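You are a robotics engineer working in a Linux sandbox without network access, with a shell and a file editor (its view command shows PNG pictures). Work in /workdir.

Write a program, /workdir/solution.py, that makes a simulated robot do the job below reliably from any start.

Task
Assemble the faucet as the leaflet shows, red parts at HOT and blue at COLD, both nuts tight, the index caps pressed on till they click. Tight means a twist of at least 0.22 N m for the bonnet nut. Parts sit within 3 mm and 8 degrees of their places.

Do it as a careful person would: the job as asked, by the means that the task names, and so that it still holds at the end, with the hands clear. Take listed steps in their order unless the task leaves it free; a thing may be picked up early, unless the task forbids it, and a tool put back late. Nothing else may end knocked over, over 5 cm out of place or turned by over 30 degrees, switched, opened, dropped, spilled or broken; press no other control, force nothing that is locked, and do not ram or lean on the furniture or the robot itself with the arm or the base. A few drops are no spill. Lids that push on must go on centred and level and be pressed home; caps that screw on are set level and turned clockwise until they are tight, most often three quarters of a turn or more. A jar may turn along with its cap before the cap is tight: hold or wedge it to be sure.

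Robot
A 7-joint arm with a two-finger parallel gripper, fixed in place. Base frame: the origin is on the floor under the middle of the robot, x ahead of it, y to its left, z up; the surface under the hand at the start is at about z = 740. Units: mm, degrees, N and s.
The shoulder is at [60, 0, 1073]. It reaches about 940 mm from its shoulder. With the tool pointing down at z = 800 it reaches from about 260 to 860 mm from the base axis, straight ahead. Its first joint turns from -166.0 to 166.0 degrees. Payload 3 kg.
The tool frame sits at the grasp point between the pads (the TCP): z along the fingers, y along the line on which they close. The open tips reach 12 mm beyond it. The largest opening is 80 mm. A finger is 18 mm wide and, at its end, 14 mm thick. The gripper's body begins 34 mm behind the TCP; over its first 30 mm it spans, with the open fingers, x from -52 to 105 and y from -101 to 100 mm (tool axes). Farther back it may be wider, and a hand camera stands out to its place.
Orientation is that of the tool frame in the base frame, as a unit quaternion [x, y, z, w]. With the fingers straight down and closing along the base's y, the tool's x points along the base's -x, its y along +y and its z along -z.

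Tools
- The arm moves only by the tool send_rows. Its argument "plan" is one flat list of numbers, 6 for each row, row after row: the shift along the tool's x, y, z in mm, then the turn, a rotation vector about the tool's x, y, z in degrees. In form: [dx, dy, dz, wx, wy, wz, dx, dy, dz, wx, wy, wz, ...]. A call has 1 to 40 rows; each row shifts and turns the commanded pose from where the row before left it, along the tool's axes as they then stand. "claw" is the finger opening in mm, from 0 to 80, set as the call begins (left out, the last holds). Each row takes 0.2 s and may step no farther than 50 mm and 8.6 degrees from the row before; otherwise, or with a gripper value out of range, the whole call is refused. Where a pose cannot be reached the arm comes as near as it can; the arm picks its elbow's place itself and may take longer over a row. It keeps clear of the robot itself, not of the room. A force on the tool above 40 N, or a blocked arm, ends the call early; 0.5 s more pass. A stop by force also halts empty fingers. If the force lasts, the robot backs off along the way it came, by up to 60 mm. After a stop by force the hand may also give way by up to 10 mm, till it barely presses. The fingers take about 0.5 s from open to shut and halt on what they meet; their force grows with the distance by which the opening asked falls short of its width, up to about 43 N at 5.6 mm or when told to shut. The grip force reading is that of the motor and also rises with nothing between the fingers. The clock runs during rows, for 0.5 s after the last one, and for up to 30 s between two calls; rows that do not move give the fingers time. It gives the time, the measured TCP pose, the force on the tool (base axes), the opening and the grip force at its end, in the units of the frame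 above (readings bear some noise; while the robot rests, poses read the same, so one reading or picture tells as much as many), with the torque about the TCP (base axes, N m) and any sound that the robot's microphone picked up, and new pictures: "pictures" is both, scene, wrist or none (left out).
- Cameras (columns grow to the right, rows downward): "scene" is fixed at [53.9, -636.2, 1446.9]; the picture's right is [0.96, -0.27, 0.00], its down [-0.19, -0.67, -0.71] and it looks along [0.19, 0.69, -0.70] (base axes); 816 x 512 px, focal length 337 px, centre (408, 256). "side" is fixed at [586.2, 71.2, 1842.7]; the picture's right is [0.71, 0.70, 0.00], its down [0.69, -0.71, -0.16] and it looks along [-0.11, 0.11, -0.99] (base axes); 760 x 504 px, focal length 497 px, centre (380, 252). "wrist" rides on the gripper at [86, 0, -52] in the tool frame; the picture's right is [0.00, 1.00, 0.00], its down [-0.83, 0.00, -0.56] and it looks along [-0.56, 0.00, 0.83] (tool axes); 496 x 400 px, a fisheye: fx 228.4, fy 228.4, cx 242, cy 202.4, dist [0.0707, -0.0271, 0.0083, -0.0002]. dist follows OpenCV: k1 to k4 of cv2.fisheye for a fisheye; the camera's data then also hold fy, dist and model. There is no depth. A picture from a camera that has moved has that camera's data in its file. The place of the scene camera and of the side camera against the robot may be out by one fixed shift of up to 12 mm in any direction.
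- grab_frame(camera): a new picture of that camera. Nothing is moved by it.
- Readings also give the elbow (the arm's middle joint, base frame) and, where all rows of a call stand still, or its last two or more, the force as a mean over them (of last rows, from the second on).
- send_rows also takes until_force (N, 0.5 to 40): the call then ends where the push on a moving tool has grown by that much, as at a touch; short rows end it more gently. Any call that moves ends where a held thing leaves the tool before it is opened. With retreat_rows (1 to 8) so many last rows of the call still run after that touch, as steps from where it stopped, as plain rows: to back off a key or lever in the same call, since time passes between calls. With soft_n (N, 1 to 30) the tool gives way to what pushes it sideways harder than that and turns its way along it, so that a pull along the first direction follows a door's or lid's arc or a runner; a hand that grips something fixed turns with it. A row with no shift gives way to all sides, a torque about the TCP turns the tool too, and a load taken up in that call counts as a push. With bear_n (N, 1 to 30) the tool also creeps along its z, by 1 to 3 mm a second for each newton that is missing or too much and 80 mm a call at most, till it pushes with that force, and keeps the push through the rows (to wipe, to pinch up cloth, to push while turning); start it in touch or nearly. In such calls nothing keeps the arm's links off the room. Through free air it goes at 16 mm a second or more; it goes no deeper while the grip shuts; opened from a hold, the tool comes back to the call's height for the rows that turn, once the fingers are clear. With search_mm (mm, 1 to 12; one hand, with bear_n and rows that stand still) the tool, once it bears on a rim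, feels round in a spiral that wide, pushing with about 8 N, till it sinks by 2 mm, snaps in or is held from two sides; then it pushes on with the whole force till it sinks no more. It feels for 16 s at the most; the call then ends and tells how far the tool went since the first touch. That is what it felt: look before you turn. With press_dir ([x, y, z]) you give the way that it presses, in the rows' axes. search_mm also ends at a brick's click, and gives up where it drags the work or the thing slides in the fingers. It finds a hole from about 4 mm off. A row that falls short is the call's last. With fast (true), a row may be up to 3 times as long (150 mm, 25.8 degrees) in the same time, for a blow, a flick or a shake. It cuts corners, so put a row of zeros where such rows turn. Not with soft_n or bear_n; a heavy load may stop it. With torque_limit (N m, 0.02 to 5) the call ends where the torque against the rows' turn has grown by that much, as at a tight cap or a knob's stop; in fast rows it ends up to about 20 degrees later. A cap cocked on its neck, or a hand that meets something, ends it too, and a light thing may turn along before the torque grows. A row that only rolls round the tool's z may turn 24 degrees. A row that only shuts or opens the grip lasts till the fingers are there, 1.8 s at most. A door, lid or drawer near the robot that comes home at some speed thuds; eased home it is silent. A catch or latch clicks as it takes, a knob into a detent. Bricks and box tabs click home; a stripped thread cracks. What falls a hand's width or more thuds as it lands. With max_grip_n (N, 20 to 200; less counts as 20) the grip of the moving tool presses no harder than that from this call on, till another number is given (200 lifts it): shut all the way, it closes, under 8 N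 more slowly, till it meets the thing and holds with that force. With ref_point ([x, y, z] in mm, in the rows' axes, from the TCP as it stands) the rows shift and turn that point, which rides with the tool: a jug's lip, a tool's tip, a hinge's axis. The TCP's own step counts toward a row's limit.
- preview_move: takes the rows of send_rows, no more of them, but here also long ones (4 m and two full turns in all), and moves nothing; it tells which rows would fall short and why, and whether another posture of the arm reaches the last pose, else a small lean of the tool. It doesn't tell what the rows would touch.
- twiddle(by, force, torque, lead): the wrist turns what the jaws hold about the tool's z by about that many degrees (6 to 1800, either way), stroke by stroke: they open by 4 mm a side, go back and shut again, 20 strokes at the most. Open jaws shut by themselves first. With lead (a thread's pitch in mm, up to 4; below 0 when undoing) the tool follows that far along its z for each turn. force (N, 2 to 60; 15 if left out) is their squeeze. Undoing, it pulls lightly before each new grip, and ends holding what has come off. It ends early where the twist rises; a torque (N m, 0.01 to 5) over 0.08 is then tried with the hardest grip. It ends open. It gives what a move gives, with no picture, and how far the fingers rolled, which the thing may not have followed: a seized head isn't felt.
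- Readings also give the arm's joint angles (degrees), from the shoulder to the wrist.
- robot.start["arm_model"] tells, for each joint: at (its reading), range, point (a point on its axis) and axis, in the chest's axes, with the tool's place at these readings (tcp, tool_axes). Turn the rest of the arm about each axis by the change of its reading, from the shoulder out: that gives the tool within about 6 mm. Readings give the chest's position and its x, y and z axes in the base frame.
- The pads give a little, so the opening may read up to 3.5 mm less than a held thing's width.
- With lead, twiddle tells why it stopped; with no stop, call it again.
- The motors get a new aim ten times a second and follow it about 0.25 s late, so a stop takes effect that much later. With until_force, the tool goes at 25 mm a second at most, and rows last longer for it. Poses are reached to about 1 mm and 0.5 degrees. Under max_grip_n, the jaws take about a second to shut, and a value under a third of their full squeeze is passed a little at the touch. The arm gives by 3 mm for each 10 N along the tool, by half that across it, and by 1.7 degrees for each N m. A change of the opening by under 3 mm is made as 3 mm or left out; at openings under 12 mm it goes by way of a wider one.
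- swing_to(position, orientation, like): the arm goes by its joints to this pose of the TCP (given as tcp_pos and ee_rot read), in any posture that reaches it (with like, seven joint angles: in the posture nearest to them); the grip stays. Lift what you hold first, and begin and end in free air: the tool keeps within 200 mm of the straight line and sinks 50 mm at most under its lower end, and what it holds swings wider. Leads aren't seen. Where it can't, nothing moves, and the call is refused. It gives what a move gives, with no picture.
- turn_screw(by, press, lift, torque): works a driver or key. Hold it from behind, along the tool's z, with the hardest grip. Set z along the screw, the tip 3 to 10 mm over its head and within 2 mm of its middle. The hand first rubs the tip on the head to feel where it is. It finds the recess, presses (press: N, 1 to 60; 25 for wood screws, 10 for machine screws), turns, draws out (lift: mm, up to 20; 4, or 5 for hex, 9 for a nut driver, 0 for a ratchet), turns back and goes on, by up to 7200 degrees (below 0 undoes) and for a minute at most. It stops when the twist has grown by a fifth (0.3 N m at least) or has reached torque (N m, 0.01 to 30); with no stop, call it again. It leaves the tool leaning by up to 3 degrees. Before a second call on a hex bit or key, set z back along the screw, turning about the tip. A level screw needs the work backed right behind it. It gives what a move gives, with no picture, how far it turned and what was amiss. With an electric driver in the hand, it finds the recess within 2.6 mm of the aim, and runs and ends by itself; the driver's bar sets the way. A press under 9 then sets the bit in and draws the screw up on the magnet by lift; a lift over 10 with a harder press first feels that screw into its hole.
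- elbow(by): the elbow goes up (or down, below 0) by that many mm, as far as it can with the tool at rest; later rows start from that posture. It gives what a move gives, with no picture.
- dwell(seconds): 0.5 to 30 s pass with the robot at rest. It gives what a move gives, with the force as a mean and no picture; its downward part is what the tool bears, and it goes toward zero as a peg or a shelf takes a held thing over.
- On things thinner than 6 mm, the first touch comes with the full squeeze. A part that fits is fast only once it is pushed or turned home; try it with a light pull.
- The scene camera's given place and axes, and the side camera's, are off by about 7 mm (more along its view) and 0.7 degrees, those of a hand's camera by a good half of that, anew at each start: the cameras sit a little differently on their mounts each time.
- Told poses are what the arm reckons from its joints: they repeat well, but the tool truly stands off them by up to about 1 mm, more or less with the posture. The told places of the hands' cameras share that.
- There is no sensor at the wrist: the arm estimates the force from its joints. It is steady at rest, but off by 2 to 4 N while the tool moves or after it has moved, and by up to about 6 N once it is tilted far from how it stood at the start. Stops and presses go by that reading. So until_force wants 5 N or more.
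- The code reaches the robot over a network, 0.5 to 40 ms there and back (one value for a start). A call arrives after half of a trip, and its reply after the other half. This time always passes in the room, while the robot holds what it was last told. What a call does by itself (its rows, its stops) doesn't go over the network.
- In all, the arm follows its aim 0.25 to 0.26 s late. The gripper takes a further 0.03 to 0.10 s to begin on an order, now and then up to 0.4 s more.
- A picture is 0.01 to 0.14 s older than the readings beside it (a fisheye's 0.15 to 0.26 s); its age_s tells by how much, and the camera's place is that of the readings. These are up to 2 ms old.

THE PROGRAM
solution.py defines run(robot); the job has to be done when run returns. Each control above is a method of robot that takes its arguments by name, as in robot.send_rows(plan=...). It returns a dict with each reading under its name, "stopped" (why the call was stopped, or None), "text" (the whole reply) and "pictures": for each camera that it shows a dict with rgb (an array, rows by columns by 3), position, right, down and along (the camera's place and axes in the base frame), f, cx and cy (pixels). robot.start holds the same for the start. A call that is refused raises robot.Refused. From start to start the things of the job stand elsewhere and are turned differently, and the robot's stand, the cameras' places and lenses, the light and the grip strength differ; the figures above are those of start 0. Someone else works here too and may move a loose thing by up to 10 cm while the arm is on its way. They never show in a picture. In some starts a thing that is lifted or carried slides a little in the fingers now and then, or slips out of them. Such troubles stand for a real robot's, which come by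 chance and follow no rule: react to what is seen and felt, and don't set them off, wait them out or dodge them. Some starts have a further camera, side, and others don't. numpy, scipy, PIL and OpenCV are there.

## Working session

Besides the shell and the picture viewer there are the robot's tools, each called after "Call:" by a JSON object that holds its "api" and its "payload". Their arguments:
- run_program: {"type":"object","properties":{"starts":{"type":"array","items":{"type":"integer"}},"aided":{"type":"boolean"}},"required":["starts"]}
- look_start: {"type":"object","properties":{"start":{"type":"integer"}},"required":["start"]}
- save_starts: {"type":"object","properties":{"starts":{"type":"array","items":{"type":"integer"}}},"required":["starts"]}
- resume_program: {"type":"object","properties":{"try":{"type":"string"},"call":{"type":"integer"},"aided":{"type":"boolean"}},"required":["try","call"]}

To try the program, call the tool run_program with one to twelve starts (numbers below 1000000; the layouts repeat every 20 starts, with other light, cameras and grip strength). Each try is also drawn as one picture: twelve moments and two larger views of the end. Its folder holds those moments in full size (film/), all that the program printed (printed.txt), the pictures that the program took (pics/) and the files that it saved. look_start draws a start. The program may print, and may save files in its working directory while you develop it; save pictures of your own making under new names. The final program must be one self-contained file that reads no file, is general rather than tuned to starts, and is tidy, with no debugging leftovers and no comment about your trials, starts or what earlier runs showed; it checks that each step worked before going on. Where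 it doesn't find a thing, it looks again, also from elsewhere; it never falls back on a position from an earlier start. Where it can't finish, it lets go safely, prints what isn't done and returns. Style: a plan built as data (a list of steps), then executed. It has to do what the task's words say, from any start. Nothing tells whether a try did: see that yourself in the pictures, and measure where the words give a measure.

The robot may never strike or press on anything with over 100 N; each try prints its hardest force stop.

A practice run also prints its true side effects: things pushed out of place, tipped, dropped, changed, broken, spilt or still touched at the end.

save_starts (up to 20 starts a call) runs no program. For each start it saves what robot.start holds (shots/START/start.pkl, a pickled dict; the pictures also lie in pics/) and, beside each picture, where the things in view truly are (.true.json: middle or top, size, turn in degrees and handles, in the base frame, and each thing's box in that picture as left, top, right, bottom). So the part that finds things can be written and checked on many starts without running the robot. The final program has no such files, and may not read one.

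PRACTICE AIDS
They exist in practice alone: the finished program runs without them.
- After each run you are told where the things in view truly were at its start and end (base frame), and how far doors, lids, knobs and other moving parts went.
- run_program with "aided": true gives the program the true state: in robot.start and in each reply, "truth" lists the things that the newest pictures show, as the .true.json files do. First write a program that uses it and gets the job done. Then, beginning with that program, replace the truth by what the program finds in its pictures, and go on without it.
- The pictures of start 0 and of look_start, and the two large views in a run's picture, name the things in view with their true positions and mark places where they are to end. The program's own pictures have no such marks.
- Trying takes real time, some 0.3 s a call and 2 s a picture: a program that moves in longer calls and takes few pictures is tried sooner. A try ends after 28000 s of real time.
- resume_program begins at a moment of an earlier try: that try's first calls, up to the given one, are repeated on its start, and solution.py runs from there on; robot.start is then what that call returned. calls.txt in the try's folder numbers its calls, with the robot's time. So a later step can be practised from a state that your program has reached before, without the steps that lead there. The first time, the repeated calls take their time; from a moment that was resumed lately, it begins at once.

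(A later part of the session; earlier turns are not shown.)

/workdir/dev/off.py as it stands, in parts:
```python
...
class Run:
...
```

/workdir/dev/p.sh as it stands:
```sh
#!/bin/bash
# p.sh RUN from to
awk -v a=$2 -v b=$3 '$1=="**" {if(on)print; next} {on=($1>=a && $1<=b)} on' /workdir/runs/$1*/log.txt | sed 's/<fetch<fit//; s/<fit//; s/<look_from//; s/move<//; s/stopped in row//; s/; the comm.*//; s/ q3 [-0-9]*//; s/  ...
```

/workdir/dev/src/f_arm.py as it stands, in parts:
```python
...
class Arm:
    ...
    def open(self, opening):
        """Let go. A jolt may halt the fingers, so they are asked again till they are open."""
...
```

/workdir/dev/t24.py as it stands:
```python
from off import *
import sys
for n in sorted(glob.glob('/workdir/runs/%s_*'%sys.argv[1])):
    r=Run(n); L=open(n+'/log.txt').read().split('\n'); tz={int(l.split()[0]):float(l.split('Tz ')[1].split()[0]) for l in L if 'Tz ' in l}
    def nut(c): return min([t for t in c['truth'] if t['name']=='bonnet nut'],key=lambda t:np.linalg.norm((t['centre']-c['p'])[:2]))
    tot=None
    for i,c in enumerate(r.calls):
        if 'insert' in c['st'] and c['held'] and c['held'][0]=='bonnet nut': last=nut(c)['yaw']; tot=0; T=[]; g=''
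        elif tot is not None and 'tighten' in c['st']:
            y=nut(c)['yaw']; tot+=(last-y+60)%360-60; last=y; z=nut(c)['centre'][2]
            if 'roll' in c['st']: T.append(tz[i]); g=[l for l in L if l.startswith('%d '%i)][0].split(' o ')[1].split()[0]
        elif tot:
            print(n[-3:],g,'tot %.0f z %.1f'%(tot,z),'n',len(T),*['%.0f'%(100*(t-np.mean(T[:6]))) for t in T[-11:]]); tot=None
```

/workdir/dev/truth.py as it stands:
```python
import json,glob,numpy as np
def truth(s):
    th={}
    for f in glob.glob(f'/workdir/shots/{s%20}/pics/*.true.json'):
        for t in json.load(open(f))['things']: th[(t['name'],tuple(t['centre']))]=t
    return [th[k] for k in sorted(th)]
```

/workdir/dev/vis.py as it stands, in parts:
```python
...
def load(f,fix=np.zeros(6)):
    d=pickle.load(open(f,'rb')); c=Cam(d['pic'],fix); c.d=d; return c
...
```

Call:
{"api": "run_program", "payload": {"starts": [140,141,142,143,144,145,146,147,148,149,150,151], "aided": true}}

```text
start 140: the program ran to its end; ended at 242 s after 137 calls; force stops 0; side effects: none; picture: runs/035_start140/film.png
truly, at the start (base frame, mm): red valve cartridge middle [692.0, 267.0, 772.0], turned -142.0 degrees; chrome collar middle [480.0, 618.0, 753.0], turned -80.0 degrees; acrylic knob middle [661.0, -74.0, 757.0], turned -87.0 degrees; blue valve cartridge middle [466.0, 174.0, 772.0], turned -56.0 degrees; chrome collar middle [460.0, 418.0, 753.0], turned 21.0 degrees; acrylic knob middle [579.0, -104.0, 757.0], turned 176.0 degrees; lift rod middle [490.0, -150.0, 790.0], turned -113.0 degrees; bonnet nut middle [690.0, 557.0, 750.0], turned -34.0 degrees; red index cap middle [516.0, 32.0, 747.0], turned 158.0 degrees; bonnet nut middle [592.0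, 425.0, 750.0], turned -142.0 degrees; blue index cap middle [463.0, 51.0, 747.0], turned 157.0 degrees
truly, at the end (base frame, mm): red valve cartridge middle [590.0, 241.0, 819.0], turned -162.0 degrees; chrome collar middle [480.0, 618.0, 753.0], turned -80.0 degrees; acrylic knob middle [661.0, -74.0, 757.0], turned -87.0 degrees; blue valve cartridge middle [590.0, 139.0, 819.0], turned -13.0 degrees; chrome collar middle [460.0, 418.0, 753.0], turned 21.0 degrees; acrylic knob middle [579.0, -104.0, 757.0], turned 176.0 degrees; lift rod middle [490.0, -150.0, 790.0], turned -113.0 degrees; bonnet nut middle [683.0, 656.0, 750.0], turned -35.0 degrees; red index cap middle [516.0, 32.0, 747.0], turned 158.0 degrees; bonnet nut middle [590.0, 241.0, 805.0], turned -173.0 degrees; blue index cap middle [463.0, 51.0, 747.0], turned 157.0 degrees
[31] feel_down<insert<fit [590.5 240.3 836.9] search: [-0.3, -0.2, -12.2]|stopped in row 2: it sank and bears again, or is held from two
[48] feel_down<insert<fit [588.4 138.8 837.3] search: [-2.6, -1.0, 0.1]|stopped in row 2: it sank and bears again, or is held from two s
[120] fit the bonnet nut at COLD: the bonnet nut is no longer where it was
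[130] fit the bonnet nut at COLD: there is no room to grip the bonnet nut
[132] fit the bonnet nut at COLD: there is no room to grip the bonnet nut
[134] fit the bonnet nut at COLD: there is no room to grip the bonnet nut
[136] fit the bonnet nut at COLD: there is no room to grip the bonnet nut
[136] Not done: fit the bonnet nut at COLD; tighten the bonnet nut at COLD; fit the collar at HOT; fit the collar at COLD; fit the knob at HOT; fit the knob at COLD; fit the red cap at HOT; press the red cap at HOT; fit the blue cap at COLD; press the blue cap at COLD; fit the lift rod at centre

start 141: the program ran to its end; ended at 529 s after 323 calls; force stops 0; side effects: none; picture: runs/035_start141/film.png
truly, at the start (base frame, mm): red valve cartridge middle [662.0, 214.0, 772.0], turned 154.0 degrees; chrome collar middle [675.0, 131.0, 753.0], turned -161.0 degrees; acrylic knob middle [586.0, -391.0, 757.0], turned -171.0 degrees; blue valve cartridge middle [657.0, 254.0, 772.0], turned 70.0 degrees; chrome collar middle [463.0, 288.0, 753.0], turned 22.0 degrees; acrylic knob middle [649.0, -554.0, 757.0], turned -87.0 degrees; lift rod middle [487.0, -437.0, 790.0], turned -117.0 degrees; bonnet nut middle [567.0, 201.0, 750.0], turned -161.0 degrees; red index cap middle [463.0, -243.0, 747.0], turned -110.0 degrees; bonnet nut middle [406.0, 55.0, 750.0], turned 32.0 degrees; blue index cap middle [383.0, -375.0, 747.0], turned 45.0 degrees; rod block middle [485.0, -436.0, 755.0], turned -117.0 degrees; leaflet middle [771.0, -189.0, 873.0], turned -103.0 degrees
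truly, at the end (base frame, mm): red valve cartridge middle [590.0, -59.0, 819.0], turned 124.0 degrees; chrome collar middle [591.0, -59.0, 800.0], turned 179.0 degrees; acrylic knob middle [591.0, -59.0, 832.0], turned -151.0 degrees; blue valve cartridge middle [590.0, -162.0, 819.0], turned 30.0 degrees; chrome collar middle [591.0, -160.0, 800.0], turned -28.0 degrees; acrylic knob middle [591.0, -162.0, 832.0], turned -68.0 degrees; lift rod middle [609.0, -111.0, 810.0], turned -36.0 degrees; bonnet nut middle [590.0, -161.0, 805.0], turned 140.0 degrees; red index cap middle [590.0, -59.0, 852.0], turned -81.0 degrees; bonnet nut middle [590.0, -59.0, 805.0], turned 1.0 degrees; blue index cap middle [591.0, -162.0, 853.0], turned 75.0 degrees; leaflet middle [771.0, -189.0, 873.0], turned -103.0 degrees

start 142: the program ran to its end; ended at 561 s after 341 calls; force stops 0; side effects: none; picture: runs/035_start142/film.png
truly, at the start (base frame, mm): red valve cartridge middle [162.0, 696.0, 772.0], turned 138.0 degrees; chrome collar middle [254.0, 515.0, 753.0], turned -17.0 degrees; acrylic knob middle [478.0, 547.0, 757.0], turned -10.0 degrees; blue valve cartridge middle [1.0, 624.0, 772.0], turned 133.0 degrees; chrome collar middle [266.0, 339.0, 753.0], turned 169.0 degrees; acrylic knob middle [550.0, 429.0, 757.0], turned 85.0 degrees; lift rod middle [520.0, 127.0, 790.0], turned -29.0 degrees; bonnet nut middle [300.0, 787.0, 750.0], turned -69.0 degrees; red index cap middle [493.0, 329.0, 747.0], turned 57.0 degrees; bonnet nut middle [413.0, 638.0, 750.0], turned 112.0 degrees; blue index cap middle [307.0, 392.0, 747.0], turned -85.0 degrees; rod block middle [519.0, 126.0, 755.0], turned -29.0 degrees
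truly, at the end (base frame, mm): red valve cartridge middle [353.0, 553.0, 819.0], turned 117.0 degrees; chrome collar middle [353.0, 553.0, 800.0], turned 93.0 degrees; acrylic knob middle [353.0, 552.0, 832.0], turned -101.0 degrees; blue valve cartridge middle [425.0, 481.0, 819.0], turned 93.0 degrees; chrome collar middle [426.0, 480.0, 800.0], turned 169.0 degrees; acrylic knob middle [426.0, 481.0, 832.0], turned 104.0 degrees; lift rod middle [403.0, 531.0, 810.0], turned 41.0 degrees; bonnet nut middle [425.0, 480.0, 805.0], turned -110.0 degrees; red index cap middle [353.0, 553.0, 853.0], turned 77.0 degrees; bonnet nut middle [353.0, 552.0, 805.0], turned -167.0 degrees; blue index cap middle [425.0, 481.0, 853.0], turned -164.0 degrees; leaflet middle [617.0, 661.0, 873.0], turned -41.0 degrees
[210] SLIDE move<travel<look_from held collar off [0.9 0.8 0.3] tilt 0/-0 was [ 0.8 -1.4 -0.5] -0

start 143: the program ran to its end; ended at 600 s after 365 calls; force stops 0; side effects: none; picture: runs/035_start143/film.png
truly, at the start (base frame, mm): red valve cartridge middle [720.0, 337.0, 772.0], turned 168.0 degrees; chrome collar middle [532.0, 441.0, 753.0], turned -144.0 degrees; acrylic knob middle [567.0, 45.0, 757.0], turned 9.0 degrees; blue valve cartridge middle [587.0, 318.0, 772.0], turned 22.0 degrees; chrome collar middle [660.0, 247.0, 753.0], turned 159.0 degrees; acrylic knob middle [550.0, -264.0, 757.0], turned -22.0 degrees; lift rod middle [626.0, -132.0, 790.0], turned -81.0 degrees; bonnet nut middle [746.0, 452.0, 750.0], turned 30.0 degrees; red index cap middle [557.0, -176.0, 747.0], turned -73.0 degrees; bonnet nut middle [902.0, 251.0, 750.0], turned -91.0 degrees; blue index cap middle [744.0, -143.0, 747.0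], turned 80.0 degrees
truly, at the end (base frame, mm): red valve cartridge middle [690.0, 141.0, 819.0], turned 150.0 degrees; chrome collar middle [691.0, 39.0, 800.0], turned 175.0 degrees; acrylic knob middle [690.0, 141.0, 832.0], turned 80.0 degrees; blue valve cartridge middle [690.0, 39.0, 819.0], turned -8.0 degrees; chrome collar middle [689.0, 142.0, 800.0], turned 158.0 degrees; acrylic knob middle [691.0, 39.0, 832.0], turned 18.0 degrees; lift rod middle [711.0, 91.0, 810.0], turned -61.0 degrees; bonnet nut middle [690.0, 39.0, 805.0], turned -8.0 degrees; red index cap middle [690.0, 141.0, 852.0], turned -43.0 degrees; bonnet nut middle [690.0, 141.0, 805.0], turned 177.0 degrees; blue index cap middle [691.0, 39.0, 853.0], turned 119.0 degrees; rod block middle [624.0, -131.0, 755.0], turned -81.0 degrees; leaflet middle [904.0, -10.0, 873.0], turned -93.0 degrees
[33] feel_down<insert<fit [688.5 140.2 836.7] search: [-2.7, -1.2, 0.0]|stopped in row 2: it sank and bears again, or is held from two s
[308] feel_down<insert<fit [690.  141.  863.6] search: [-1.0, -0.6, -3.5]|stopped in row 2: it sank and bears again, or is held from two 
[332] SLIDE move<lower<insert held blue cap off [ 0.3  0.1 -0.7] tilt 5/5 was [-0.1  0.3 -0.4] -0

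start 144: the program ran to its end; ended at 502 s after 318 calls; force stops 0; side effects: none; picture: runs/035_start144/film.png
truly, at the start (base frame, mm): red valve cartridge middle [640.0, 279.0, 772.0], turned 28.0 degrees; chrome collar middle [681.0, 209.0, 753.0], turned -132.0 degrees; acrylic knob middle [591.0, 20.0, 757.0], turned 59.0 degrees; blue valve cartridge middle [894.0, 308.0, 772.0], turned 81.0 degrees; chrome collar middle [571.0, 138.0, 753.0], turned 115.0 degrees; acrylic knob middle [674.0, -179.0, 757.0], turned -24.0 degrees; lift rod middle [739.0, -352.0, 790.0], turned -115.0 degrees; bonnet nut middle [678.0, 356.0, 750.0], turned -40.0 degrees; red index cap middle [590.0, -147.0, 747.0], turned -50.0 degrees; bonnet nut middle [769.0, 289.0, 750.0], turned 9.0 degrees; blue index cap middle [625.0, -59.0, 747.0], turned 98.0 degrees
truly, at the end (base frame, mm): red valve cartridge middle [740.0, 91.0, 819.0], turned 9.0 degrees; chrome collar middle [739.0, 90.0, 800.0], turned -142.0 degrees; acrylic knob middle [740.0, 91.0, 832.0], turned -12.0 degrees; blue valve cartridge middle [739.0, -11.0, 819.0], turned -21.0 degrees; chrome collar middle [739.0, -12.0, 800.0], turned 105.0 degrees; acrylic knob middle [740.0, -11.0, 832.0], turned -14.0 degrees; lift rod middle [739.0, -352.0, 790.0], turned -115.0 degrees; bonnet nut middle [740.0, -11.0, 805.0], turned -93.0 degrees; red index cap middle [740.0, 91.0, 853.0], turned -30.0 degrees; bonnet nut middle [740.0, 91.0, 805.0], turned -24.0 degrees; blue index cap middle [625.0, -59.0, 747.0], turned 98.0 degrees; leaflet middle [969.0, -49.0, 873.0], turned -90.0 degrees
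[43] fit the blue cartridge at COLD: the blue cartridge slid in the fingers and was put back
[285] press the red cap at HOT: the red cap did not click home
[293] press the red cap at HOT: the red cap did not click home
[301] press the red cap at HOT: the red cap did not click home
[309] press the red cap at HOT: the red cap did not click home
[317] press the red cap at HOT: the red cap did not click home
[317] Not done: press the red cap at HOT; fit the blue cap at COLD; press the blue cap at COLD; fit the lift rod at centre

start 145: the program ran to its end; ended at 518 s after 322 calls; force stops 1, the hardest at 40 N; side effects: none; picture: runs/035_start145/film.png
truly, at the start (base frame, mm): red valve cartridge middle [119.0, 687.0, 772.0], turned 78.0 degrees; chrome collar middle [-75.0, 642.0, 753.0], turned 14.0 degrees; acrylic knob middle [477.0, 312.0, 757.0], turned 55.0 degrees; blue valve cartridge middle [243.0, 421.0, 772.0], turned -146.0 degrees; chrome collar middle [347.0, 341.0, 753.0], turned -2.0 degrees; acrylic knob middle [627.0, 367.0, 757.0], turned 178.0 degrees; lift rod middle [531.0, 120.0, 790.0], turned -28.0 degrees; bonnet nut middle [99.0, 593.0, 750.0], turned 120.0 degrees; red index cap middle [521.0, 243.0, 747.0], turned -53.0 degrees; bonnet nut middle [234.0, 665.0, 750.0], turned 106.0 degrees; blue index cap middle [325.0, 240.0, 747.0], turned -117.0 degrees; leaflet middle [467.0, 698.0, 873.0], turned -47.0 degrees
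truly, at the end (base frame, mm): red valve cartridge middle [317.0, 517.0, 819.0], turned 59.0 degrees; chrome collar middle [389.0, 444.0, 800.0], turned -35.0 degrees; acrylic knob middle [318.0, 517.0, 832.0], turned 96.0 degrees; blue valve cartridge middle [390.0, 445.0, 819.0], turned -166.0 degrees; chrome collar middle [319.0, 516.0, 800.0], turned 38.0 degrees; acrylic knob middle [390.0, 445.0, 832.0], turned -162.0 degrees; lift rod middle [365.0, 495.0, 810.0], turned 3.0 degrees; bonnet nut middle [390.0, 445.0, 805.0], turned 67.0 degrees; red index cap middle [317.0, 517.0, 853.0], turned -23.0 degrees; bonnet nut middle [317.0, 517.0, 805.0], turned 76.0 degrees; blue index cap middle [390.0, 445.0, 852.0], turned -107.0 degrees; leaflet middle [467.0, 698.0, 873.0], turned -47.0 degrees
[119] fit the bonnet nut at COLD: the bonnet nut is no longer where it was
[159] open<tighten [388.8 444.5 818.2] stopped in row 1: the force on the tool passed its limit at 40 N (the readings are from af

start 146: the program ran to its end; ended at 560 s after 345 calls; force stops 0; side effects: none; picture: runs/035_start146/film.png
truly, at the start (base frame, mm): red valve cartridge middle [207.0, 546.0, 772.0], turned 147.0 degrees; chrome collar middle [176.0, 667.0, 753.0], turned -122.0 degrees; acrylic knob middle [488.0, 244.0, 757.0], turned -23.0 degrees; blue valve cartridge middle [-23.0, 810.0, 772.0], turned -157.0 degrees; chrome collar middle [301.0, 414.0, 753.0], turned 75.0 degrees; acrylic knob middle [238.0, 491.0, 757.0], turned -171.0 degrees; lift rod middle [510.0, 339.0, 790.0], turned -75.0 degrees; bonnet nut middle [139.0, 812.0, 750.0], turned -153.0 degrees; red index cap middle [446.0, 286.0, 747.0], turned -53.0 degrees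; bonnet nut middle [218.0, 800.0, 750.0], turned 128.0 degrees; blue index cap middle [443.0, 413.0, 747.0], turned -129.0 degrees
truly, at the end (base frame, mm): red valve cartridge middle [317.0, 659.0, 819.0], turned 137.0 degrees; chrome collar middle [316.0, 659.0, 800.0], turned -131.0 degrees; acrylic knob middle [390.0, 587.0, 832.0], turned 17.0 degrees; blue valve cartridge middle [390.0, 587.0, 819.0], turned 174.0 degrees; chrome collar middle [390.0, 587.0, 800.0], turned 75.0 degrees; acrylic knob middle [318.0, 658.0, 832.0], turned 139.0 degrees; lift rod middle [369.0, 637.0, 810.0], turned -65.0 degrees; bonnet nut middle [390.0, 586.0, 805.0], turned -130.0 degrees; red index cap middle [317.0, 659.0, 853.0], turned -3.0 degrees; bonnet nut middle [317.0, 658.0, 805.0], turned 59.0 degrees; blue index cap middle [389.0, 587.0, 853.0], turned -109.0 degrees; rod block middle [509.0, 339.0, 755.0], turned -75.0 degrees; leaflet middle [493.0, 766.0, 873.0], turned -47.0 degrees
[229] SLIDE move<lower<insert held collar off [-2.6 -0.7 -0.6] tilt 3/3 was [-2.9  0.3  0.4] -0

start 147: the program ran to its end; ended at 528 s after 328 calls; force stops 0; side effects: none; picture: runs/035_start147/film.png
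truly, at the start (base frame, mm): red valve cartridge middle [542.0, 660.0, 772.0], turned -96.0 degrees; chrome collar middle [297.0, 434.0, 753.0], turned -173.0 degrees; acrylic knob middle [512.0, 175.0, 757.0], turned -11.0 degrees; blue valve cartridge middle [403.0, 333.0, 772.0], turned -17.0 degrees; chrome collar middle [427.0, 413.0, 753.0], turned 166.0 degrees; acrylic knob middle [664.0, 204.0, 757.0], turned -163.0 degrees; lift rod middle [714.0, -28.0, 790.0], turned -28.0 degrees; bonnet nut middle [420.0, 506.0, 750.0], turned -147.0 degrees; red index cap middle [695.0, 96.0, 747.0], turned 97.0 degrees; bonnet nut middle [520.0, 576.0, 750.0], turned -143.0 degrees; blue index cap middle [604.0, 104.0, 747.0], turned -4.0 degrees; rod block middle [713.0, -29.0, 755.0], turned -28.0 degrees
truly, at the end (base frame, mm): red valve cartridge middle [530.0, 376.0, 819.0], turned -158.0 degrees; chrome collar middle [602.0, 303.0, 800.0], turned 155.0 degrees; acrylic knob middle [602.0, 304.0, 832.0], turned -20.0 degrees; blue valve cartridge middle [602.0, 304.0, 819.0], turned -37.0 degrees; chrome collar middle [530.0, 376.0, 800.0], turned 157.0 degrees; acrylic knob middle [530.0, 376.0, 832.0], turned -153.0 degrees; lift rod middle [578.0, 355.0, 810.0], turned 34.0 degrees; bonnet nut middle [530.0, 375.0, 805.0], turned -175.0 degrees; red index cap middle [530.0, 376.0, 852.0], turned 127.0 degrees; bonnet nut middle [602.0, 303.0, 805.0], turned -80.0 degrees; blue index cap middle [602.0, 304.0, 853.0], turned 16.0 degrees; leaflet middle [775.0, 411.0, 873.0], turned -39.0 degrees
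[227] SLIDE move<lower<insert held collar off [ 0.4 -0.6 -0.3] tilt 6/6 was [-1.   0.1 -0.4] -0

start 148: the program ran to its end; ended at 604 s after 352 calls; force stops 0; side effects: none; picture: runs/035_start148/film.png
truly, at the start (base frame, mm): red valve cartridge middle [52.0, 628.0, 772.0], turned 115.0 degrees; chrome collar middle [116.0, 465.0, 753.0], turned -132.0 degrees; acrylic knob middle [520.0, 401.0, 757.0], turned 52.0 degrees; blue valve cartridge middle [236.0, 656.0, 772.0], turned 151.0 degrees; chrome collar middle [196.0, 428.0, 753.0], turned 132.0 degrees; acrylic knob middle [561.0, 185.0, 757.0], turned -136.0 degrees; lift rod middle [469.0, 268.0, 790.0], turned -13.0 degrees; bonnet nut middle [155.0, 636.0, 750.0], turned 4.0 degrees; red index cap middle [425.0, 139.0, 747.0], turned 18.0 degrees; bonnet nut middle [171.0, 555.0, 750.0], turned 28.0 degrees; blue index cap middle [348.0, 296.0, 747.0], turned 1.0 degrees; leaflet middle [516.0, 694.0, 873.0], turned -41.0 degrees; rod block middle [468.0, 267.0, 755.0], turned -13.0 degrees
truly, at the end (base frame, mm): red valve cartridge middle [318.0, 517.0, 819.0], turned 84.0 degrees; chrome collar middle [390.0, 446.0, 800.0], turned -162.0 degrees; acrylic knob middle [318.0, 517.0, 832.0], turned 62.0 degrees; blue valve cartridge middle [390.0, 445.0, 819.0], turned 147.0 degrees; chrome collar middle [318.0, 518.0, 800.0], turned 122.0 degrees; acrylic knob middle [390.0, 445.0, 832.0], turned -106.0 degrees; lift rod middle [365.0, 495.0, 810.0], turned 27.0 degrees; bonnet nut middle [390.0, 445.0, 805.0], turned -49.0 degrees; red index cap middle [318.0, 517.0, 852.0], turned 55.0 degrees; bonnet nut middle [317.0, 517.0, 805.0], turned -17.0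 degrees; blue index cap middle [390.0, 445.0, 852.0], turned 23.0 degrees; leaflet middle [516.0, 694.0, 873.0], turned -41.0 degrees; rod block middle [469.0, 268.0, 755.0], turned -13.0 degrees
[41] pick<fetch<fit [236.  656.3 835.7] stopped in row 3: the held thing left the tool
[41] fit the blue cartridge at COLD: the blue cartridge slipped out of the fingers
[55] feel_down<insert<fit [389.2 445.9 836.5] search: [-1.0, 1.1, -0.6]
[267] feel_down<insert<fit [317.7 516.4 864.8] search: [-0.3, -1.4, -3.9]|stopped in row 2: it sank and bears again, or is held from two 
[288] look_from<insert<fit [380.7 410.6 878.7] heard: thud|stopped in row 7: the held thing left the tool
[288] fit the blue cap at COLD: the blue cap slipped out of the fingers
[319] feel_down<insert<fit [389.3 444.6 863.4] search: [-0.4, -1.0, -3.4]|stopped in row 2: it sank and bears again, or is held from two

start 149: the program ran to its end; ended at 499 s after 307 calls; force stops 0; side effects: none; picture: runs/035_start149/film.png
truly, at the start (base frame, mm): red valve cartridge middle [321.0, 637.0, 772.0], turned -74.0 degrees; chrome collar middle [116.0, 572.0, 753.0], turned 128.0 degrees; acrylic knob middle [323.0, 286.0, 757.0], turned 24.0 degrees; blue valve cartridge middle [250.0, 659.0, 772.0], turned -99.0 degrees; chrome collar middle [146.0, 434.0, 753.0], turned -170.0 degrees; acrylic knob middle [494.0, 415.0, 757.0], turned -80.0 degrees; lift rod middle [627.0, 238.0, 790.0], turned -58.0 degrees; bonnet nut middle [203.0, 752.0, 750.0], turned -23.0 degrees; red index cap middle [507.0, 142.0, 747.0], turned -49.0 degrees; bonnet nut middle [196.0, 629.0, 750.0], turned 127.0 degrees; blue index cap middle [474.0, 324.0, 747.0], turned -7.0 degrees
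truly, at the end (base frame, mm): red valve cartridge middle [318.0, 517.0, 819.0], turned -75.0 degrees; chrome collar middle [389.0, 444.0, 800.0], turned 98.0 degrees; acrylic knob middle [390.0, 445.0, 832.0], turned 25.0 degrees; blue valve cartridge middle [390.0, 445.0, 819.0], turned -119.0 degrees; chrome collar middle [317.0, 517.0, 800.0], turned -180.0 degrees; acrylic knob middle [318.0, 517.0, 832.0], turned -100.0 degrees; lift rod middle [367.0, 497.0, 810.0], turned -11.0 degrees; bonnet nut middle [390.0, 445.0, 805.0], turned -73.0 degrees; red index cap middle [318.0, 517.0, 852.0], turned 6.0 degrees; bonnet nut middle [317.0, 517.0, 805.0], turned 97.0 degrees; blue index cap middle [390.0, 445.0, 852.0], turned 14.0 degrees; leaflet middle [530.0, 682.0, 873.0], turned -39.0 degrees
[250] feel_down<insert<fit [317.9 515.6 864.1] search: [0.8, -1.4, -3.8]|stopped in row 2: it sank and bears again, or is held from two s

start 150: the program ran to its end; ended at 504 s after 317 calls; force stops 0; side effects: none; picture: runs/035_start150/film.png
truly, at the start (base frame, mm): red valve cartridge middle [473.0, 426.0, 772.0], turned 69.0 degrees; chrome collar middle [660.0, 302.0, 753.0], turned 103.0 degrees; acrylic knob middle [426.0, 70.0, 757.0], turned -27.0 degrees; blue valve cartridge middle [691.0, 160.0, 772.0], turned -9.0 degrees; chrome collar middle [443.0, 520.0, 753.0], turned 97.0 degrees; acrylic knob middle [662.0, -10.0, 757.0], turned -78.0 degrees; lift rod middle [617.0, -199.0, 790.0], turned -55.0 degrees; bonnet nut middle [688.0, 486.0, 750.0], turned 23.0 degrees; red index cap middle [487.0, -61.0, 747.0], turned -23.0 degrees; bonnet nut middle [631.0, 412.0, 750.0], turned -54.0 degrees; blue index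 cap middle [555.0, -59.0, 747.0], turned 163.0 degrees; rod block middle [615.0, -199.0, 755.0], turned -55.0 degrees
truly, at the end (base frame, mm): red valve cartridge middle [590.0, 191.0, 819.0], turned 39.0 degrees; chrome collar middle [590.0, 191.0, 800.0], turned 94.0 degrees; acrylic knob middle [590.0, 89.0, 832.0], turned -18.0 degrees; blue valve cartridge middle [590.0, 90.0, 819.0], turned 21.0 degrees; chrome collar middle [589.0, 89.0, 800.0], turned 47.0 degrees; acrylic knob middle [590.0, 191.0, 832.0], turned -89.0 degrees; lift rod middle [610.0, 142.0, 810.0], turned -6.0 degrees; bonnet nut middle [590.0, 89.0, 805.0], turned -58.0 degrees; red index cap middle [590.0, 191.0, 852.0], turned 18.0 degrees; bonnet nut middle [590.0, 191.0, 805.0], turned -81.0 degrees; blue index cap middle [590.0, 90.0, 852.0], turned 173.0 degrees; leaflet middle [852.0, 86.0, 873.0], turned -81.0 degrees

start 151: the program ran to its end; ended at 538 s after 328 calls; force stops 0; side effects: none; picture: runs/035_start151/film.png
truly, at the start (base frame, mm): red valve cartridge middle [436.0, 464.0, 772.0], turned 119.0 degrees; chrome collar middle [488.0, 209.0, 753.0], turned -137.0 degrees; acrylic knob middle [654.0, -89.0, 757.0], turned -19.0 degrees; blue valve cartridge middle [587.0, 397.0, 772.0], turned 177.0 degrees; chrome collar middle [515.0, 45.0, 753.0], turned -72.0 degrees; acrylic knob middle [726.0, 86.0, 757.0], turned -2.0 degrees; lift rod middle [518.0, -304.0, 790.0], turned -80.0 degrees; bonnet nut middle [713.0, 290.0, 750.0], turned 164.0 degrees; red index cap middle [455.0, -131.0, 747.0], turned 81.0 degrees; bonnet nut middle [623.0, 303.0, 750.0], turned 62.0 degrees; blue index cap middle [500.0, -59.0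, 747.0], turned -128.0 degrees
truly, at the end (base frame, mm): chrome collar middle [640.0, 40.0, 800.0], turned -158.0 degrees; acrylic knob middle [641.0, 39.0, 832.0], turned 0.0 degrees; blue valve cartridge middle [640.0, 39.0, 819.0], turned 147.0 degrees; chrome collar middle [641.0, 142.0, 800.0], turned -62.0 degrees; acrylic knob middle [641.0, 141.0, 832.0], turned -92.0 degrees; lift rod middle [658.0, 89.0, 811.0], turned -9.0 degrees; bonnet nut middle [640.0, 141.0, 805.0], turned 135.0 degrees; red index cap middle [640.0, 141.0, 852.0], turned 110.0 degrees; bonnet nut middle [640.0, 39.0, 805.0], turned 23.0 degrees; blue index cap middle [641.0, 39.0, 853.0], turned -119.0 degrees; leaflet middle [920.0, 75.0, 873.0], turned -81.0 degrees
[31] feel_down<insert<fit [640.1 140.5 837.1] search: [-1.5, -0.6, -12.7]|stopped in row 2: it sank and bears again, or is held from two
[273] feel_down<insert<fit [639.6 140.7 864.1] search: [-1.3, -0.2, -3.7]|stopped in row 2: it sank and bears again, or is held from two
```

```bash
cd /workdir/dev; ./p.sh 035_start144 266 294 190; python t24.py 035 | cut -c1-150
```

```text
266 442.1 look<come_down<pick [ 589.6 -146.5 787. ] tw 65 ln 0 o 30.1/0 F [0.1 0.4 1.1] Tz -0.05 
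267 444.3 lower<come_down<pick [ 589.5 -147.1 757.9] tw 65 ln 0 o 30.1/0 F [0.4 0. 0.6] Tz -0.09 
268 445.6 shut<take<pick [ 589.4 -147.1 757.9] tw 65 ln 0 o 18.6/34 F [ 0.3 -0.1 0.8] Tz -0.08 
269 446.7 lift<pick [ 589.6 -146.6 802.6] tw 65 ln 0 o 18.6/34 F [-0.5 0.5 -0.2] Tz -0.04 held red cap off [-0.1 0.8 0.2] tilt 0/-0 
270 447.4 look<pick [ 589.7 -146.8 802.7] tw 65 ln 0 o 18.6/34 F [-0.6 0.6 -0.3] Tz -0.04 held red cap off [-0.2 1. -0.7] tilt 0/-0 
271 450.9 travel<insert [740.3 89.7 884.9] tw 62 ln 0 o 18.6/34 F [ 0.3 -0.2 -0.3] Tz -0.11 held red cap off [-0.2 0.4 -0.5] tilt 0/-0 
272 452.4 look<insert [740.4 91. 885.3] tw 62 ln 0 o 18.6/34 F [-0.8 -0.3 -0.5] Tz -0.13 held red cap off [ 0.1 0.4 -0.1] tilt 0/-0 
273 453.2 insert [740.4 91. 879.1] tw 62 ln 0 o 18.6/34 F [-0.8 -1.4 0.3] Tz -0.09 held red cap off [ 0.1 0.4 -0.3] tilt 0/-0 
274 455.5 lower<insert [740.9 90.7 863.3] tw 62 ln 0 o 18.6/33 F [-1.5 -0.5 3.2] Tz -0.01 held red cap off [ 0.1 1. -0.1] tilt 0/-0 
275 456.8 open<let_go [741. 90.7 862.2] tw 62 ln 0 o 29.4/0 F [-1. -0.5 3.2] Tz 0.01 
276 457.8 let_go [740.3 90.8 884.4] tw 62 ln 0 o 29.4/0 F [-1. -0.6 -1.5] Tz -0.11 
277 458.5 look<sits [740.4 90.8 884.4] tw 62 ln 0 o 29.4/0 F [-0.8 -0.6 -1.6] Tz -0.12 
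278 459.6 travel<press [740.4 90.8 884.3] tw 62 ln 0 o 0.0/26 F [-1. -0.4 -1.5] Tz -0.11 
279 461.7 lower<press [740.9 91. 873.9] tw 62 ln 0 o 0.0/26 F [-1.1 -0.5 1.4] Tz -0.05 heard: snap| 8: touch
280 462.6 press [740.8 91. 873.8] tw 62 ln 0 o 0.0/26 F [-2. -0.5 4.3] Tz -0.05 
281 463.5 press [740.9 91. 873.8] tw 62 ln 0 o 0.0/27 F [-3.5 -0.6 8.4] Tz -0.06 
282 464.4 press [740.9 91. 873.8] tw 62 ln 0 o 0.0/27 F [-5.2 -1. 11.8] Tz -0.05 
283 465.3 press [740.9 91. 873.8] tw 62 ln 0 o 0.0/26 F [-6.8 -1.5 15.4] Tz -0.06 
284 466.2 press [740.9 91. 873.8] tw 62 ln 0 o 0.0/26 F [-8.4 -1.5 18.7] Tz -0.06 
285 467.1 press [740.1 90.9 884.2] tw 62 ln 0 o 0.0/26 F [-1.4 0. 0. ] Tz 0.01 
** press the red cap at HOT: the red cap did not click home
286 468.0 travel<press [740.9 90.8 884.9] tw 62 ln 0 o 0.0/27 F [-0.7 -0.3 -1.6] Tz -0.02 
287 470.1 lower<press [741.1 90.7 873.8] tw 62 ln 0 o 0.0/26 F [-0.5 -0.7 1. ] Tz 0.02 8: touch
288 471.0 press [741.1 90.7 873.7] tw 62 ln 0 o 0.0/26 F [-1.8 -0.6 4.3] Tz 0.03 
289 471.9 press [741.1 90.7 873.7] tw 62 ln 0 o 0.0/27 F [-3.2 -0.6 8.3] Tz 0.02 
290 472.8 press [741.1 90.7 873.7] tw 62 ln 0 o 0.0/26 F [-5. -1.4 11.6] Tz 0.03 
291 473.7 press [741.1 90.7 873.7] tw 62 ln 0 o 0.0/26 F [-6.7 -1.4 15.3] Tz 0.03 
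292 474.6 press [741.1 90.7 873.7] tw 62 ln 0 o 0.0/26 F [-8.2 -1.7 18.9] Tz 0.03 
293 475.3 press [740.1 90.9 884.6] tw 62 ln 0 o 0.0/26 F [ 0.8 -0.7 -0.4] Tz -0.08 
** press the red cap at HOT: the red cap did not click home
294 476.2 travel<press [740.4 90.9 885. ] tw 62 ln 0 o 0.0/27 F [ 0.6 -0.5 0.2] Tz -0.08 
140 36.1/31 tot 1101 z 805.0 n 25 62 59 72 47 45 42 42 2 56 55 40
141 35.5/32 tot 1098 z 805.0 n 25 -8 5 30 43 40 38 23 -10 4 54 52
141 35.5/30 tot 1098 z 805.0 n 29 25 26 -3 3 -8 58 39 42 35 16 -10
142 35.6/23 tot 1099 z 805.0 n 28 36 37 27 28 -3 38 38 37 24 8 5
142 35.9/23 tot 1098 z 805.0 n 26 61 45 35 20 8 12 55 36 22 24 16
143 35.2/22 tot 1098 z 805.0 n 28 12 12 4 -22 10 39 17 29 27 15 -17
143 35.4/22 tot 1098 z 805.0 n 27 28 38 24 -2 -7 26 33 11 9 18 14
144 35.6/32 tot 1103 z 805.0 n 27 -3 21 34 53 26 27 18 17 -5 50 45
144 35.3/33 tot 1101 z 805.0 n 25 41 30 20 11 49 68 54 34 29 10 4
145 35.3/35 tot 1100 z 805.0 n 28 26 14 -4 9 -5 34 36 17 20 13 -14
145 35.0/34 tot 1099 z 805.0 n 28 22 20 13 1 -1 48 39 20 16 12 -10
146 35.1/26 tot 1097 z 805.0 n 27 36 16 0 -14 26 30 20 14 8 8 38
146 35.9/26 tot 1097 z 805.0 n 25 53 52 30 27 24 13 24 44 27 30 32
147 36.0/31 tot 1098 z 805.0 n 28 -2 13 38 27 12 20 20 -8 56 44 34
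147 35.1/29 tot 1097 z 805.0 n 29 3 26 -0 -34 23 46 24 0 12 10 14
148 35.5/35 tot 1102 z 805.0 n 28 53 50 39 29 5 25 43 33 49 41 10
148 35.9/36 tot 1103 z 805.0 n 26 51 49 50 40 20 -8 48 49 45 35 11
149 35.1/33 tot 1099 z 805.0 n 24 26 -2 11 28 54 50 42 26 2 2 5
149 35.7/33 tot 1100 z 805.0 n 25 38 37 23 29 -5 23 27 48 25 35 8
150 35.6/25 tot 1097 z 805.0 n 26 42 31 24 19 9 8 43 28 18 -9 8
150 36.0/25 tot 1098 z 805.0 n 25 34 19 26 6 -11 -3 44 19 23 15 9
151 35.5/20 tot 1100 z 805.0 n 30 21 12 12 7 4 24 26 21 31 6 -5
151 35.8/20 tot 1098 z 805.0 n 26 33 29 17 27 14 7 19 25 21 3 10
```

```bash
cd /workdir/dev; ./p.sh 035_start140 112 137 170
```

```text
112 190.6 roll<snug<tighten [590. 240.5 819.2] tw 56 ln 0 o 35.2/31 F [-3.2 -2.2 1.6] Tz 0.46 
113 191.3 roll<snug<tighten [590.2 241.5 819.3] tw 51 ln 0 o 35.9/31 F [-1.9 -0.4 0.8] Tz 0.45 
114 192.0 roll<snug<tighten [590.2 241.4 819.3] tw 46 ln 0 o 36.1/31 F [-1.8 -0.5 0.7] Tz 0.30 
115 193.3 open<tighten [591.3 240.8 820.1] tw 45 ln 0 o 46.9/0 F [3.1 0.6 0.3] Tz 0.04 
116 194.3 tighten [591. 241. 884.8] tw 45 ln 0 o 46.9/0 F [ 2.5 1.3 -0.8] Tz -0.06 
117 197.4 travel<look_at<measure<find [607.8 570.9 879.2] tw 124 ln 0 o 46.9/0 F [ 2.5 -0.2 0.7] Tz -0.01 
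118 198.2 look<look_at<measure<find [607.6 571.3 878.7] tw 124 ln 0 o 46.9/0 F [ 2.6 -0.5 0.8] Tz -0.01 
119 203.9 travel<come_down<pick [690.3 553.9 792.4] tw 39 ln 25 o 46.9/0 F [2.2 1.3 0.4] Tz 0.04 
120 204.6 look<come_down<pick [690.2 553.7 792.3] tw 39 ln 25 o 46.9/0 F [2.1 1.1 0.7] Tz 0.05 
** fit the bonnet nut at COLD: the bonnet nut is no longer where it was
121 209.6 travel<look_at<measure<find [609.1 571.1 879. ] tw 124 ln 0 o 46.9/0 F [1.9 0.3 2.5] Tz 0.08 
122 210.3 look<look_at<measure<find [608.9 571.2 878.2] tw 124 ln 0 o 46.9/0 F [ 1.8 0.2 -0.1] Tz 0.11 
123 215.9 travel<survey<find [ 505.1 489.5 1025.7] tw -48 ln 0 o 46.9/0 F [3.3 0. 0.5] Tz 0.04 
124 216.6 look<survey<find [ 505.2 489.3 1026. ] tw -48 ln 0 o 46.9/0 F [2.9 0. 1. ] Tz 0.04 
125 218.6 travel<survey<find [ 504.6 189.2 1026.3] tw -23 ln 0 o 46.9/0 F [ 1.7 0.6 -0.4] Tz 0.00 
126 219.3 look<survey<find [ 504.6 189.2 1026.3] tw -23 ln 0 o 46.9/0 F [ 1.4 0.9 -0.5] Tz -0.07 
127 221.5 travel<survey<find [ 504.4 -111.5 1026.7] tw 14 ln 0 o 46.9/0 F [1.3 0.5 0.4] Tz 0.16 
128 222.2 look<survey<find [ 504.4 -111.1 1026.7] tw 14 ln 0 o 46.9/0 F [1.2 0.4 0.6] Tz 0.16 
129 229.5 travel<look_at<measure<find [550.9 605.4 877.5] tw 59 ln 0 o 46.9/0 F [3.3 1.5 0.1] Tz -0.07 
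130 230.2 look<look_at<measure<find [551. 605.3 878. ] tw 59 ln 0 o 46.9/0 F [2. 1.5 0.8] Tz -0.03 
** fit the bonnet nut at COLD: there is no room to grip the bonnet nut
131 232.5 travel<look_at<measure<find [551. 605.3 878. ] tw 59 ln 0 o 46.9/0 F [1.9 1.6 0.8] Tz -0.03 
132 233.2 look<look_at<measure<find [551. 605.3 878. ] tw 59 ln 0 o 46.9/0 F [1.9 1.5 0.9] Tz -0.03 
** fit the bonnet nut at COLD: there is no room to grip the bonnet nut
133 235.3 travel<look_at<measure<find [551.1 606. 878.1] tw 59 ln 0 o 46.9/0 F [2. 1.7 0.9] Tz -0.10 
134 236.0 look<look_at<measure<find [551.2 606. 878.2] tw 59 ln 0 o 46.9/0 F [1.8 1.5 0.4] Tz -0.08 
** fit the bonnet nut at COLD: there is no room to grip the bonnet nut
135 238.2 travel<look_at<measure<find [551.2 606. 878.2] tw 59 ln 0 o 46.9/0 F [1.8 1.6 0.2] Tz -0.09 
136 238.9 look<look_at<measure<find [551.2 606. 878.2] tw 59 ln 0 o 46.9/0 F [1.7 1.6 0.4] Tz -0.09 
** fit the bonnet nut at COLD: there is no room to grip the bonnet nut
** Not done: fit the bonnet nut at COLD; tighten the bonnet nut at COLD; fit the collar at HOT; fit the collar at COLD; fit the knob at HOT; fit the knob at COLD; fit the
137 242.2 travel<withdraw [ 387. 402.7 1019.2] tw 59 ln 0 o 46.9/0 F [2.3 1.1 1.2] Tz -0.04 
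```

View /workdir/runs/035_start140/film.png

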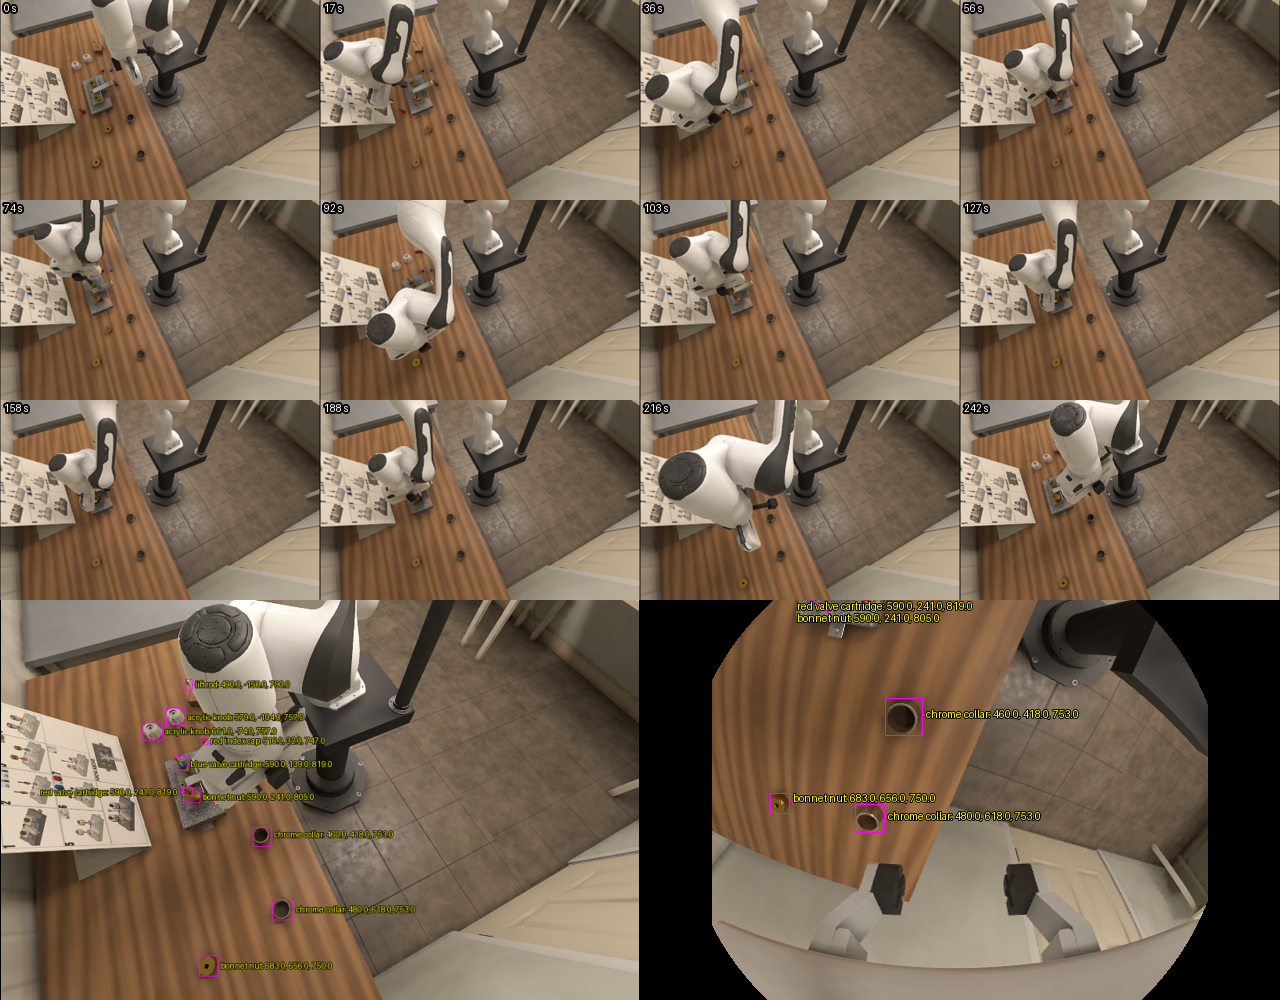

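```bash
cd /workdir/dev; cat > t40.py <<'E'
from off import *
import collections
out=[]
for d in sorted(glob.glob('/workdir/runs/02[57]_*')+glob.glob('/workdir/runs/03[15]_*')+[x for a in sys.argv[1:] for x in glob.glob('/workdir/runs/'+a+'_*')]):
    try: r=Run(d)
    except Exception: continue
    cs=r.calls; i=0
    while i<len(cs):
        if 'press' in cs[i]['st']:
            j=i
            while j<len(cs) and 'press' in cs[j]['st'] and not (j>i and 'travel' in cs[j]['st']): j+=1
            z=min(c['p'][2] for c in cs[i:j]); sn=[k-i for k in range(i-6,j) if any('snap' in e for e in cs[k]['text'])]
            p=cs[j-1]['p']; tz=None
            for c in cs[j:]:
                t=[t for t in (c['truth'] or []) if 'cap' in t['name'] and np.linalg.norm((t['centre']-p)[:2])<8]
                if t and c['pic']: tz=t[0]['centre'][2]; break
            out.append((round(z-871,1),sn,tz,d[-3:])); i=j
        else: i+=1
print(len(out)); 
by=collections.defaultdict(list)
for z,sn,tz,d in out: by[(tuple(sn),tz)].append(z)
for k in sorted(by,key=str): print(k,len(by[k]),min(by[k]),max(by[k]))
E
python t40.py; cat fake.py | head -30
```

```text
84
((), None) 9 -0.6 2.9
((-3,), 853.0) 13 0.2 2.1
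((-4,), 852.0) 2 0.5 0.6
((1,), 853.0) 20 1.3 2.4
((1,), None) 1 2.8 2.8
((5,), 852.0) 16 0.0 1.1
((6,), 852.0) 23 -0.2 1.3
from off import *
import re
LEAF={}
for f in glob.glob('/workdir/runs/*/log.pkl'):
    pass
FR={4:(740,40,0),3:(690,90,0),6:(353.5,622.3,45),8:(353.5,480.8,45),14:(353.5,551.5,45),18:(740,90,0)}
class FakeArm:
    opening=80; held=None; hold=None
def layout(s):
    if s in FR: x,y,yaw=FR[s]; f=Pose(np.array([x,y,765.]),turn('z',yaw))
    else:
        d=pickle.load(open(f'/workdir/shots/{s}/start.pkl','rb')); f=spot_faucet(View(d['pictures']['wrist'],80,np.zeros(6)))
        R=turn('z',round(bearing(f.R[:,0])/45)*45); q=f.p@R; q[:2]=np.round((q[:2]-40)/50)*50+40; f=Pose(R@q,R)
    w=Worker.__new__(Worker); w.arm=FakeArm(); w.arm.aim=Pose(at_height(f.p,900),hand_axes(60+azimuth(f.p))); w.arm.pose=w.arm.aim
    w.faucet=f; w.fitted=[]; w.barred=[]; w.mount=np.zeros(6); w.hot_side=1
    L=[t for g in glob.glob(f'/workdir/shots/{s}/pics/*.true.json') for t in json.load(open(g))['things'] if t['name']=='leaflet']
    L=LEAVES.get(s) or (L and (*L[0]['centre'][:2],L[0]['yaw']))
    w.leaflet=Pose(np.array([L[0],L[1],740.]),turn('z',L[2]+90)).moved(np.array([-96.5,0,0,0,0,0])) if L else None
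    w.fixtures=np.vstack([faucet_points(w.faucet)] + ([leaflet_points(w.leaflet)] if w.leaflet else []))
    w.loose=[Thing(NAMES[t['name']],Pose(at_height(t['centre'],740+NAMES[t['name']].rest))) for t in truth(s) if t['name'] in NAMES]
    w.block=[Thing(ROD_BLOCK,t.pose.at_z(740)) for t in w.loose if t.kind is ROD][0]
    return w
LEAVES={11:(920,75,-81),15:(900,114,-81),16:(849,205,-87),19:(537,767,-51),7:(775,411,-39),9:(530,682,-39),12:(760,-532,-127),13:(724,640,-50),0:(857,108,-86),3:(902,-8,-93),6:(493,766,-47),14:(583,728,-47),18:(960,-21,-89),5:(467,698,-47),2:(617,661,-41),4:(969,-49,-90),10:(852,86,-81)}
```

```bash
cd /workdir; python - <<'E'
import json
d=json.load(open('start0/pics/000_scene.json')); print(d.keys())
import glob
print(glob.glob('start0/*')+glob.glob('start0/pics/*'))
t=json.load(open(glob.glob('shots/0/pics/*side.true.json')[0]))
print(str(t)[:900])
E
```

```text
dict_keys(['position', 'right', 'down', 'along', 'f', 'cx', 'cy', 'age_s'])
['start0/pics', 'start0/pics/000_scene.png', 'start0/pics/000_wrist.json', 'start0/pics/000_scene.json', 'start0/pics/000_wrist.png', 'start0/pics/000_side.json', 'start0/pics/000_side.png']
{'time_s': 0.0, 'things': [{'name': 'red valve cartridge', 'centre': [692.0, 267.0, 772.0], 'size': [19.0, 19.0, 64.0], 'yaw': -142.0, 'tilt': 0, 'foot_top_z': [740.0, 804.0], 'box': [469, 295, 481, 304]}, {'name': 'chrome collar', 'centre': [480.0, 618.0, 753.0], 'size': [49.0, 49.0, 26.0], 'yaw': -80.0, 'tilt': 0, 'foot_top_z': [740.0, 766.0], 'box': [499, 115, 522, 139]}, {'name': 'acrylic knob', 'centre': [661.0, -74.0, 757.0], 'size': [52.0, 49.0, 34.0], 'yaw': -87.0, 'tilt': 0, 'foot_top_z': [740.0, 774.0], 'box': [342, 391, 366, 417]}, {'name': 'blue valve cartridge', 'centre': [466.0, 173.0, 772.0], 'size': [19.0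, 19.0, 64.0], 'yaw': -56.0, 'tilt': 0, 'foot_top_z': [740.0, 804.0], 'box': [366, 252, 375, 262]}, {'name': 'chrome collar', 'centre': [460.0, 417.0, 753.0], 'size': [49.0, 49.0, 26.0], 'yaw': 21.0, 'tilt': 0, 'foot_top_z': [740.0, 766.0], 'box': [433, 169, 455, 192]}, {
```

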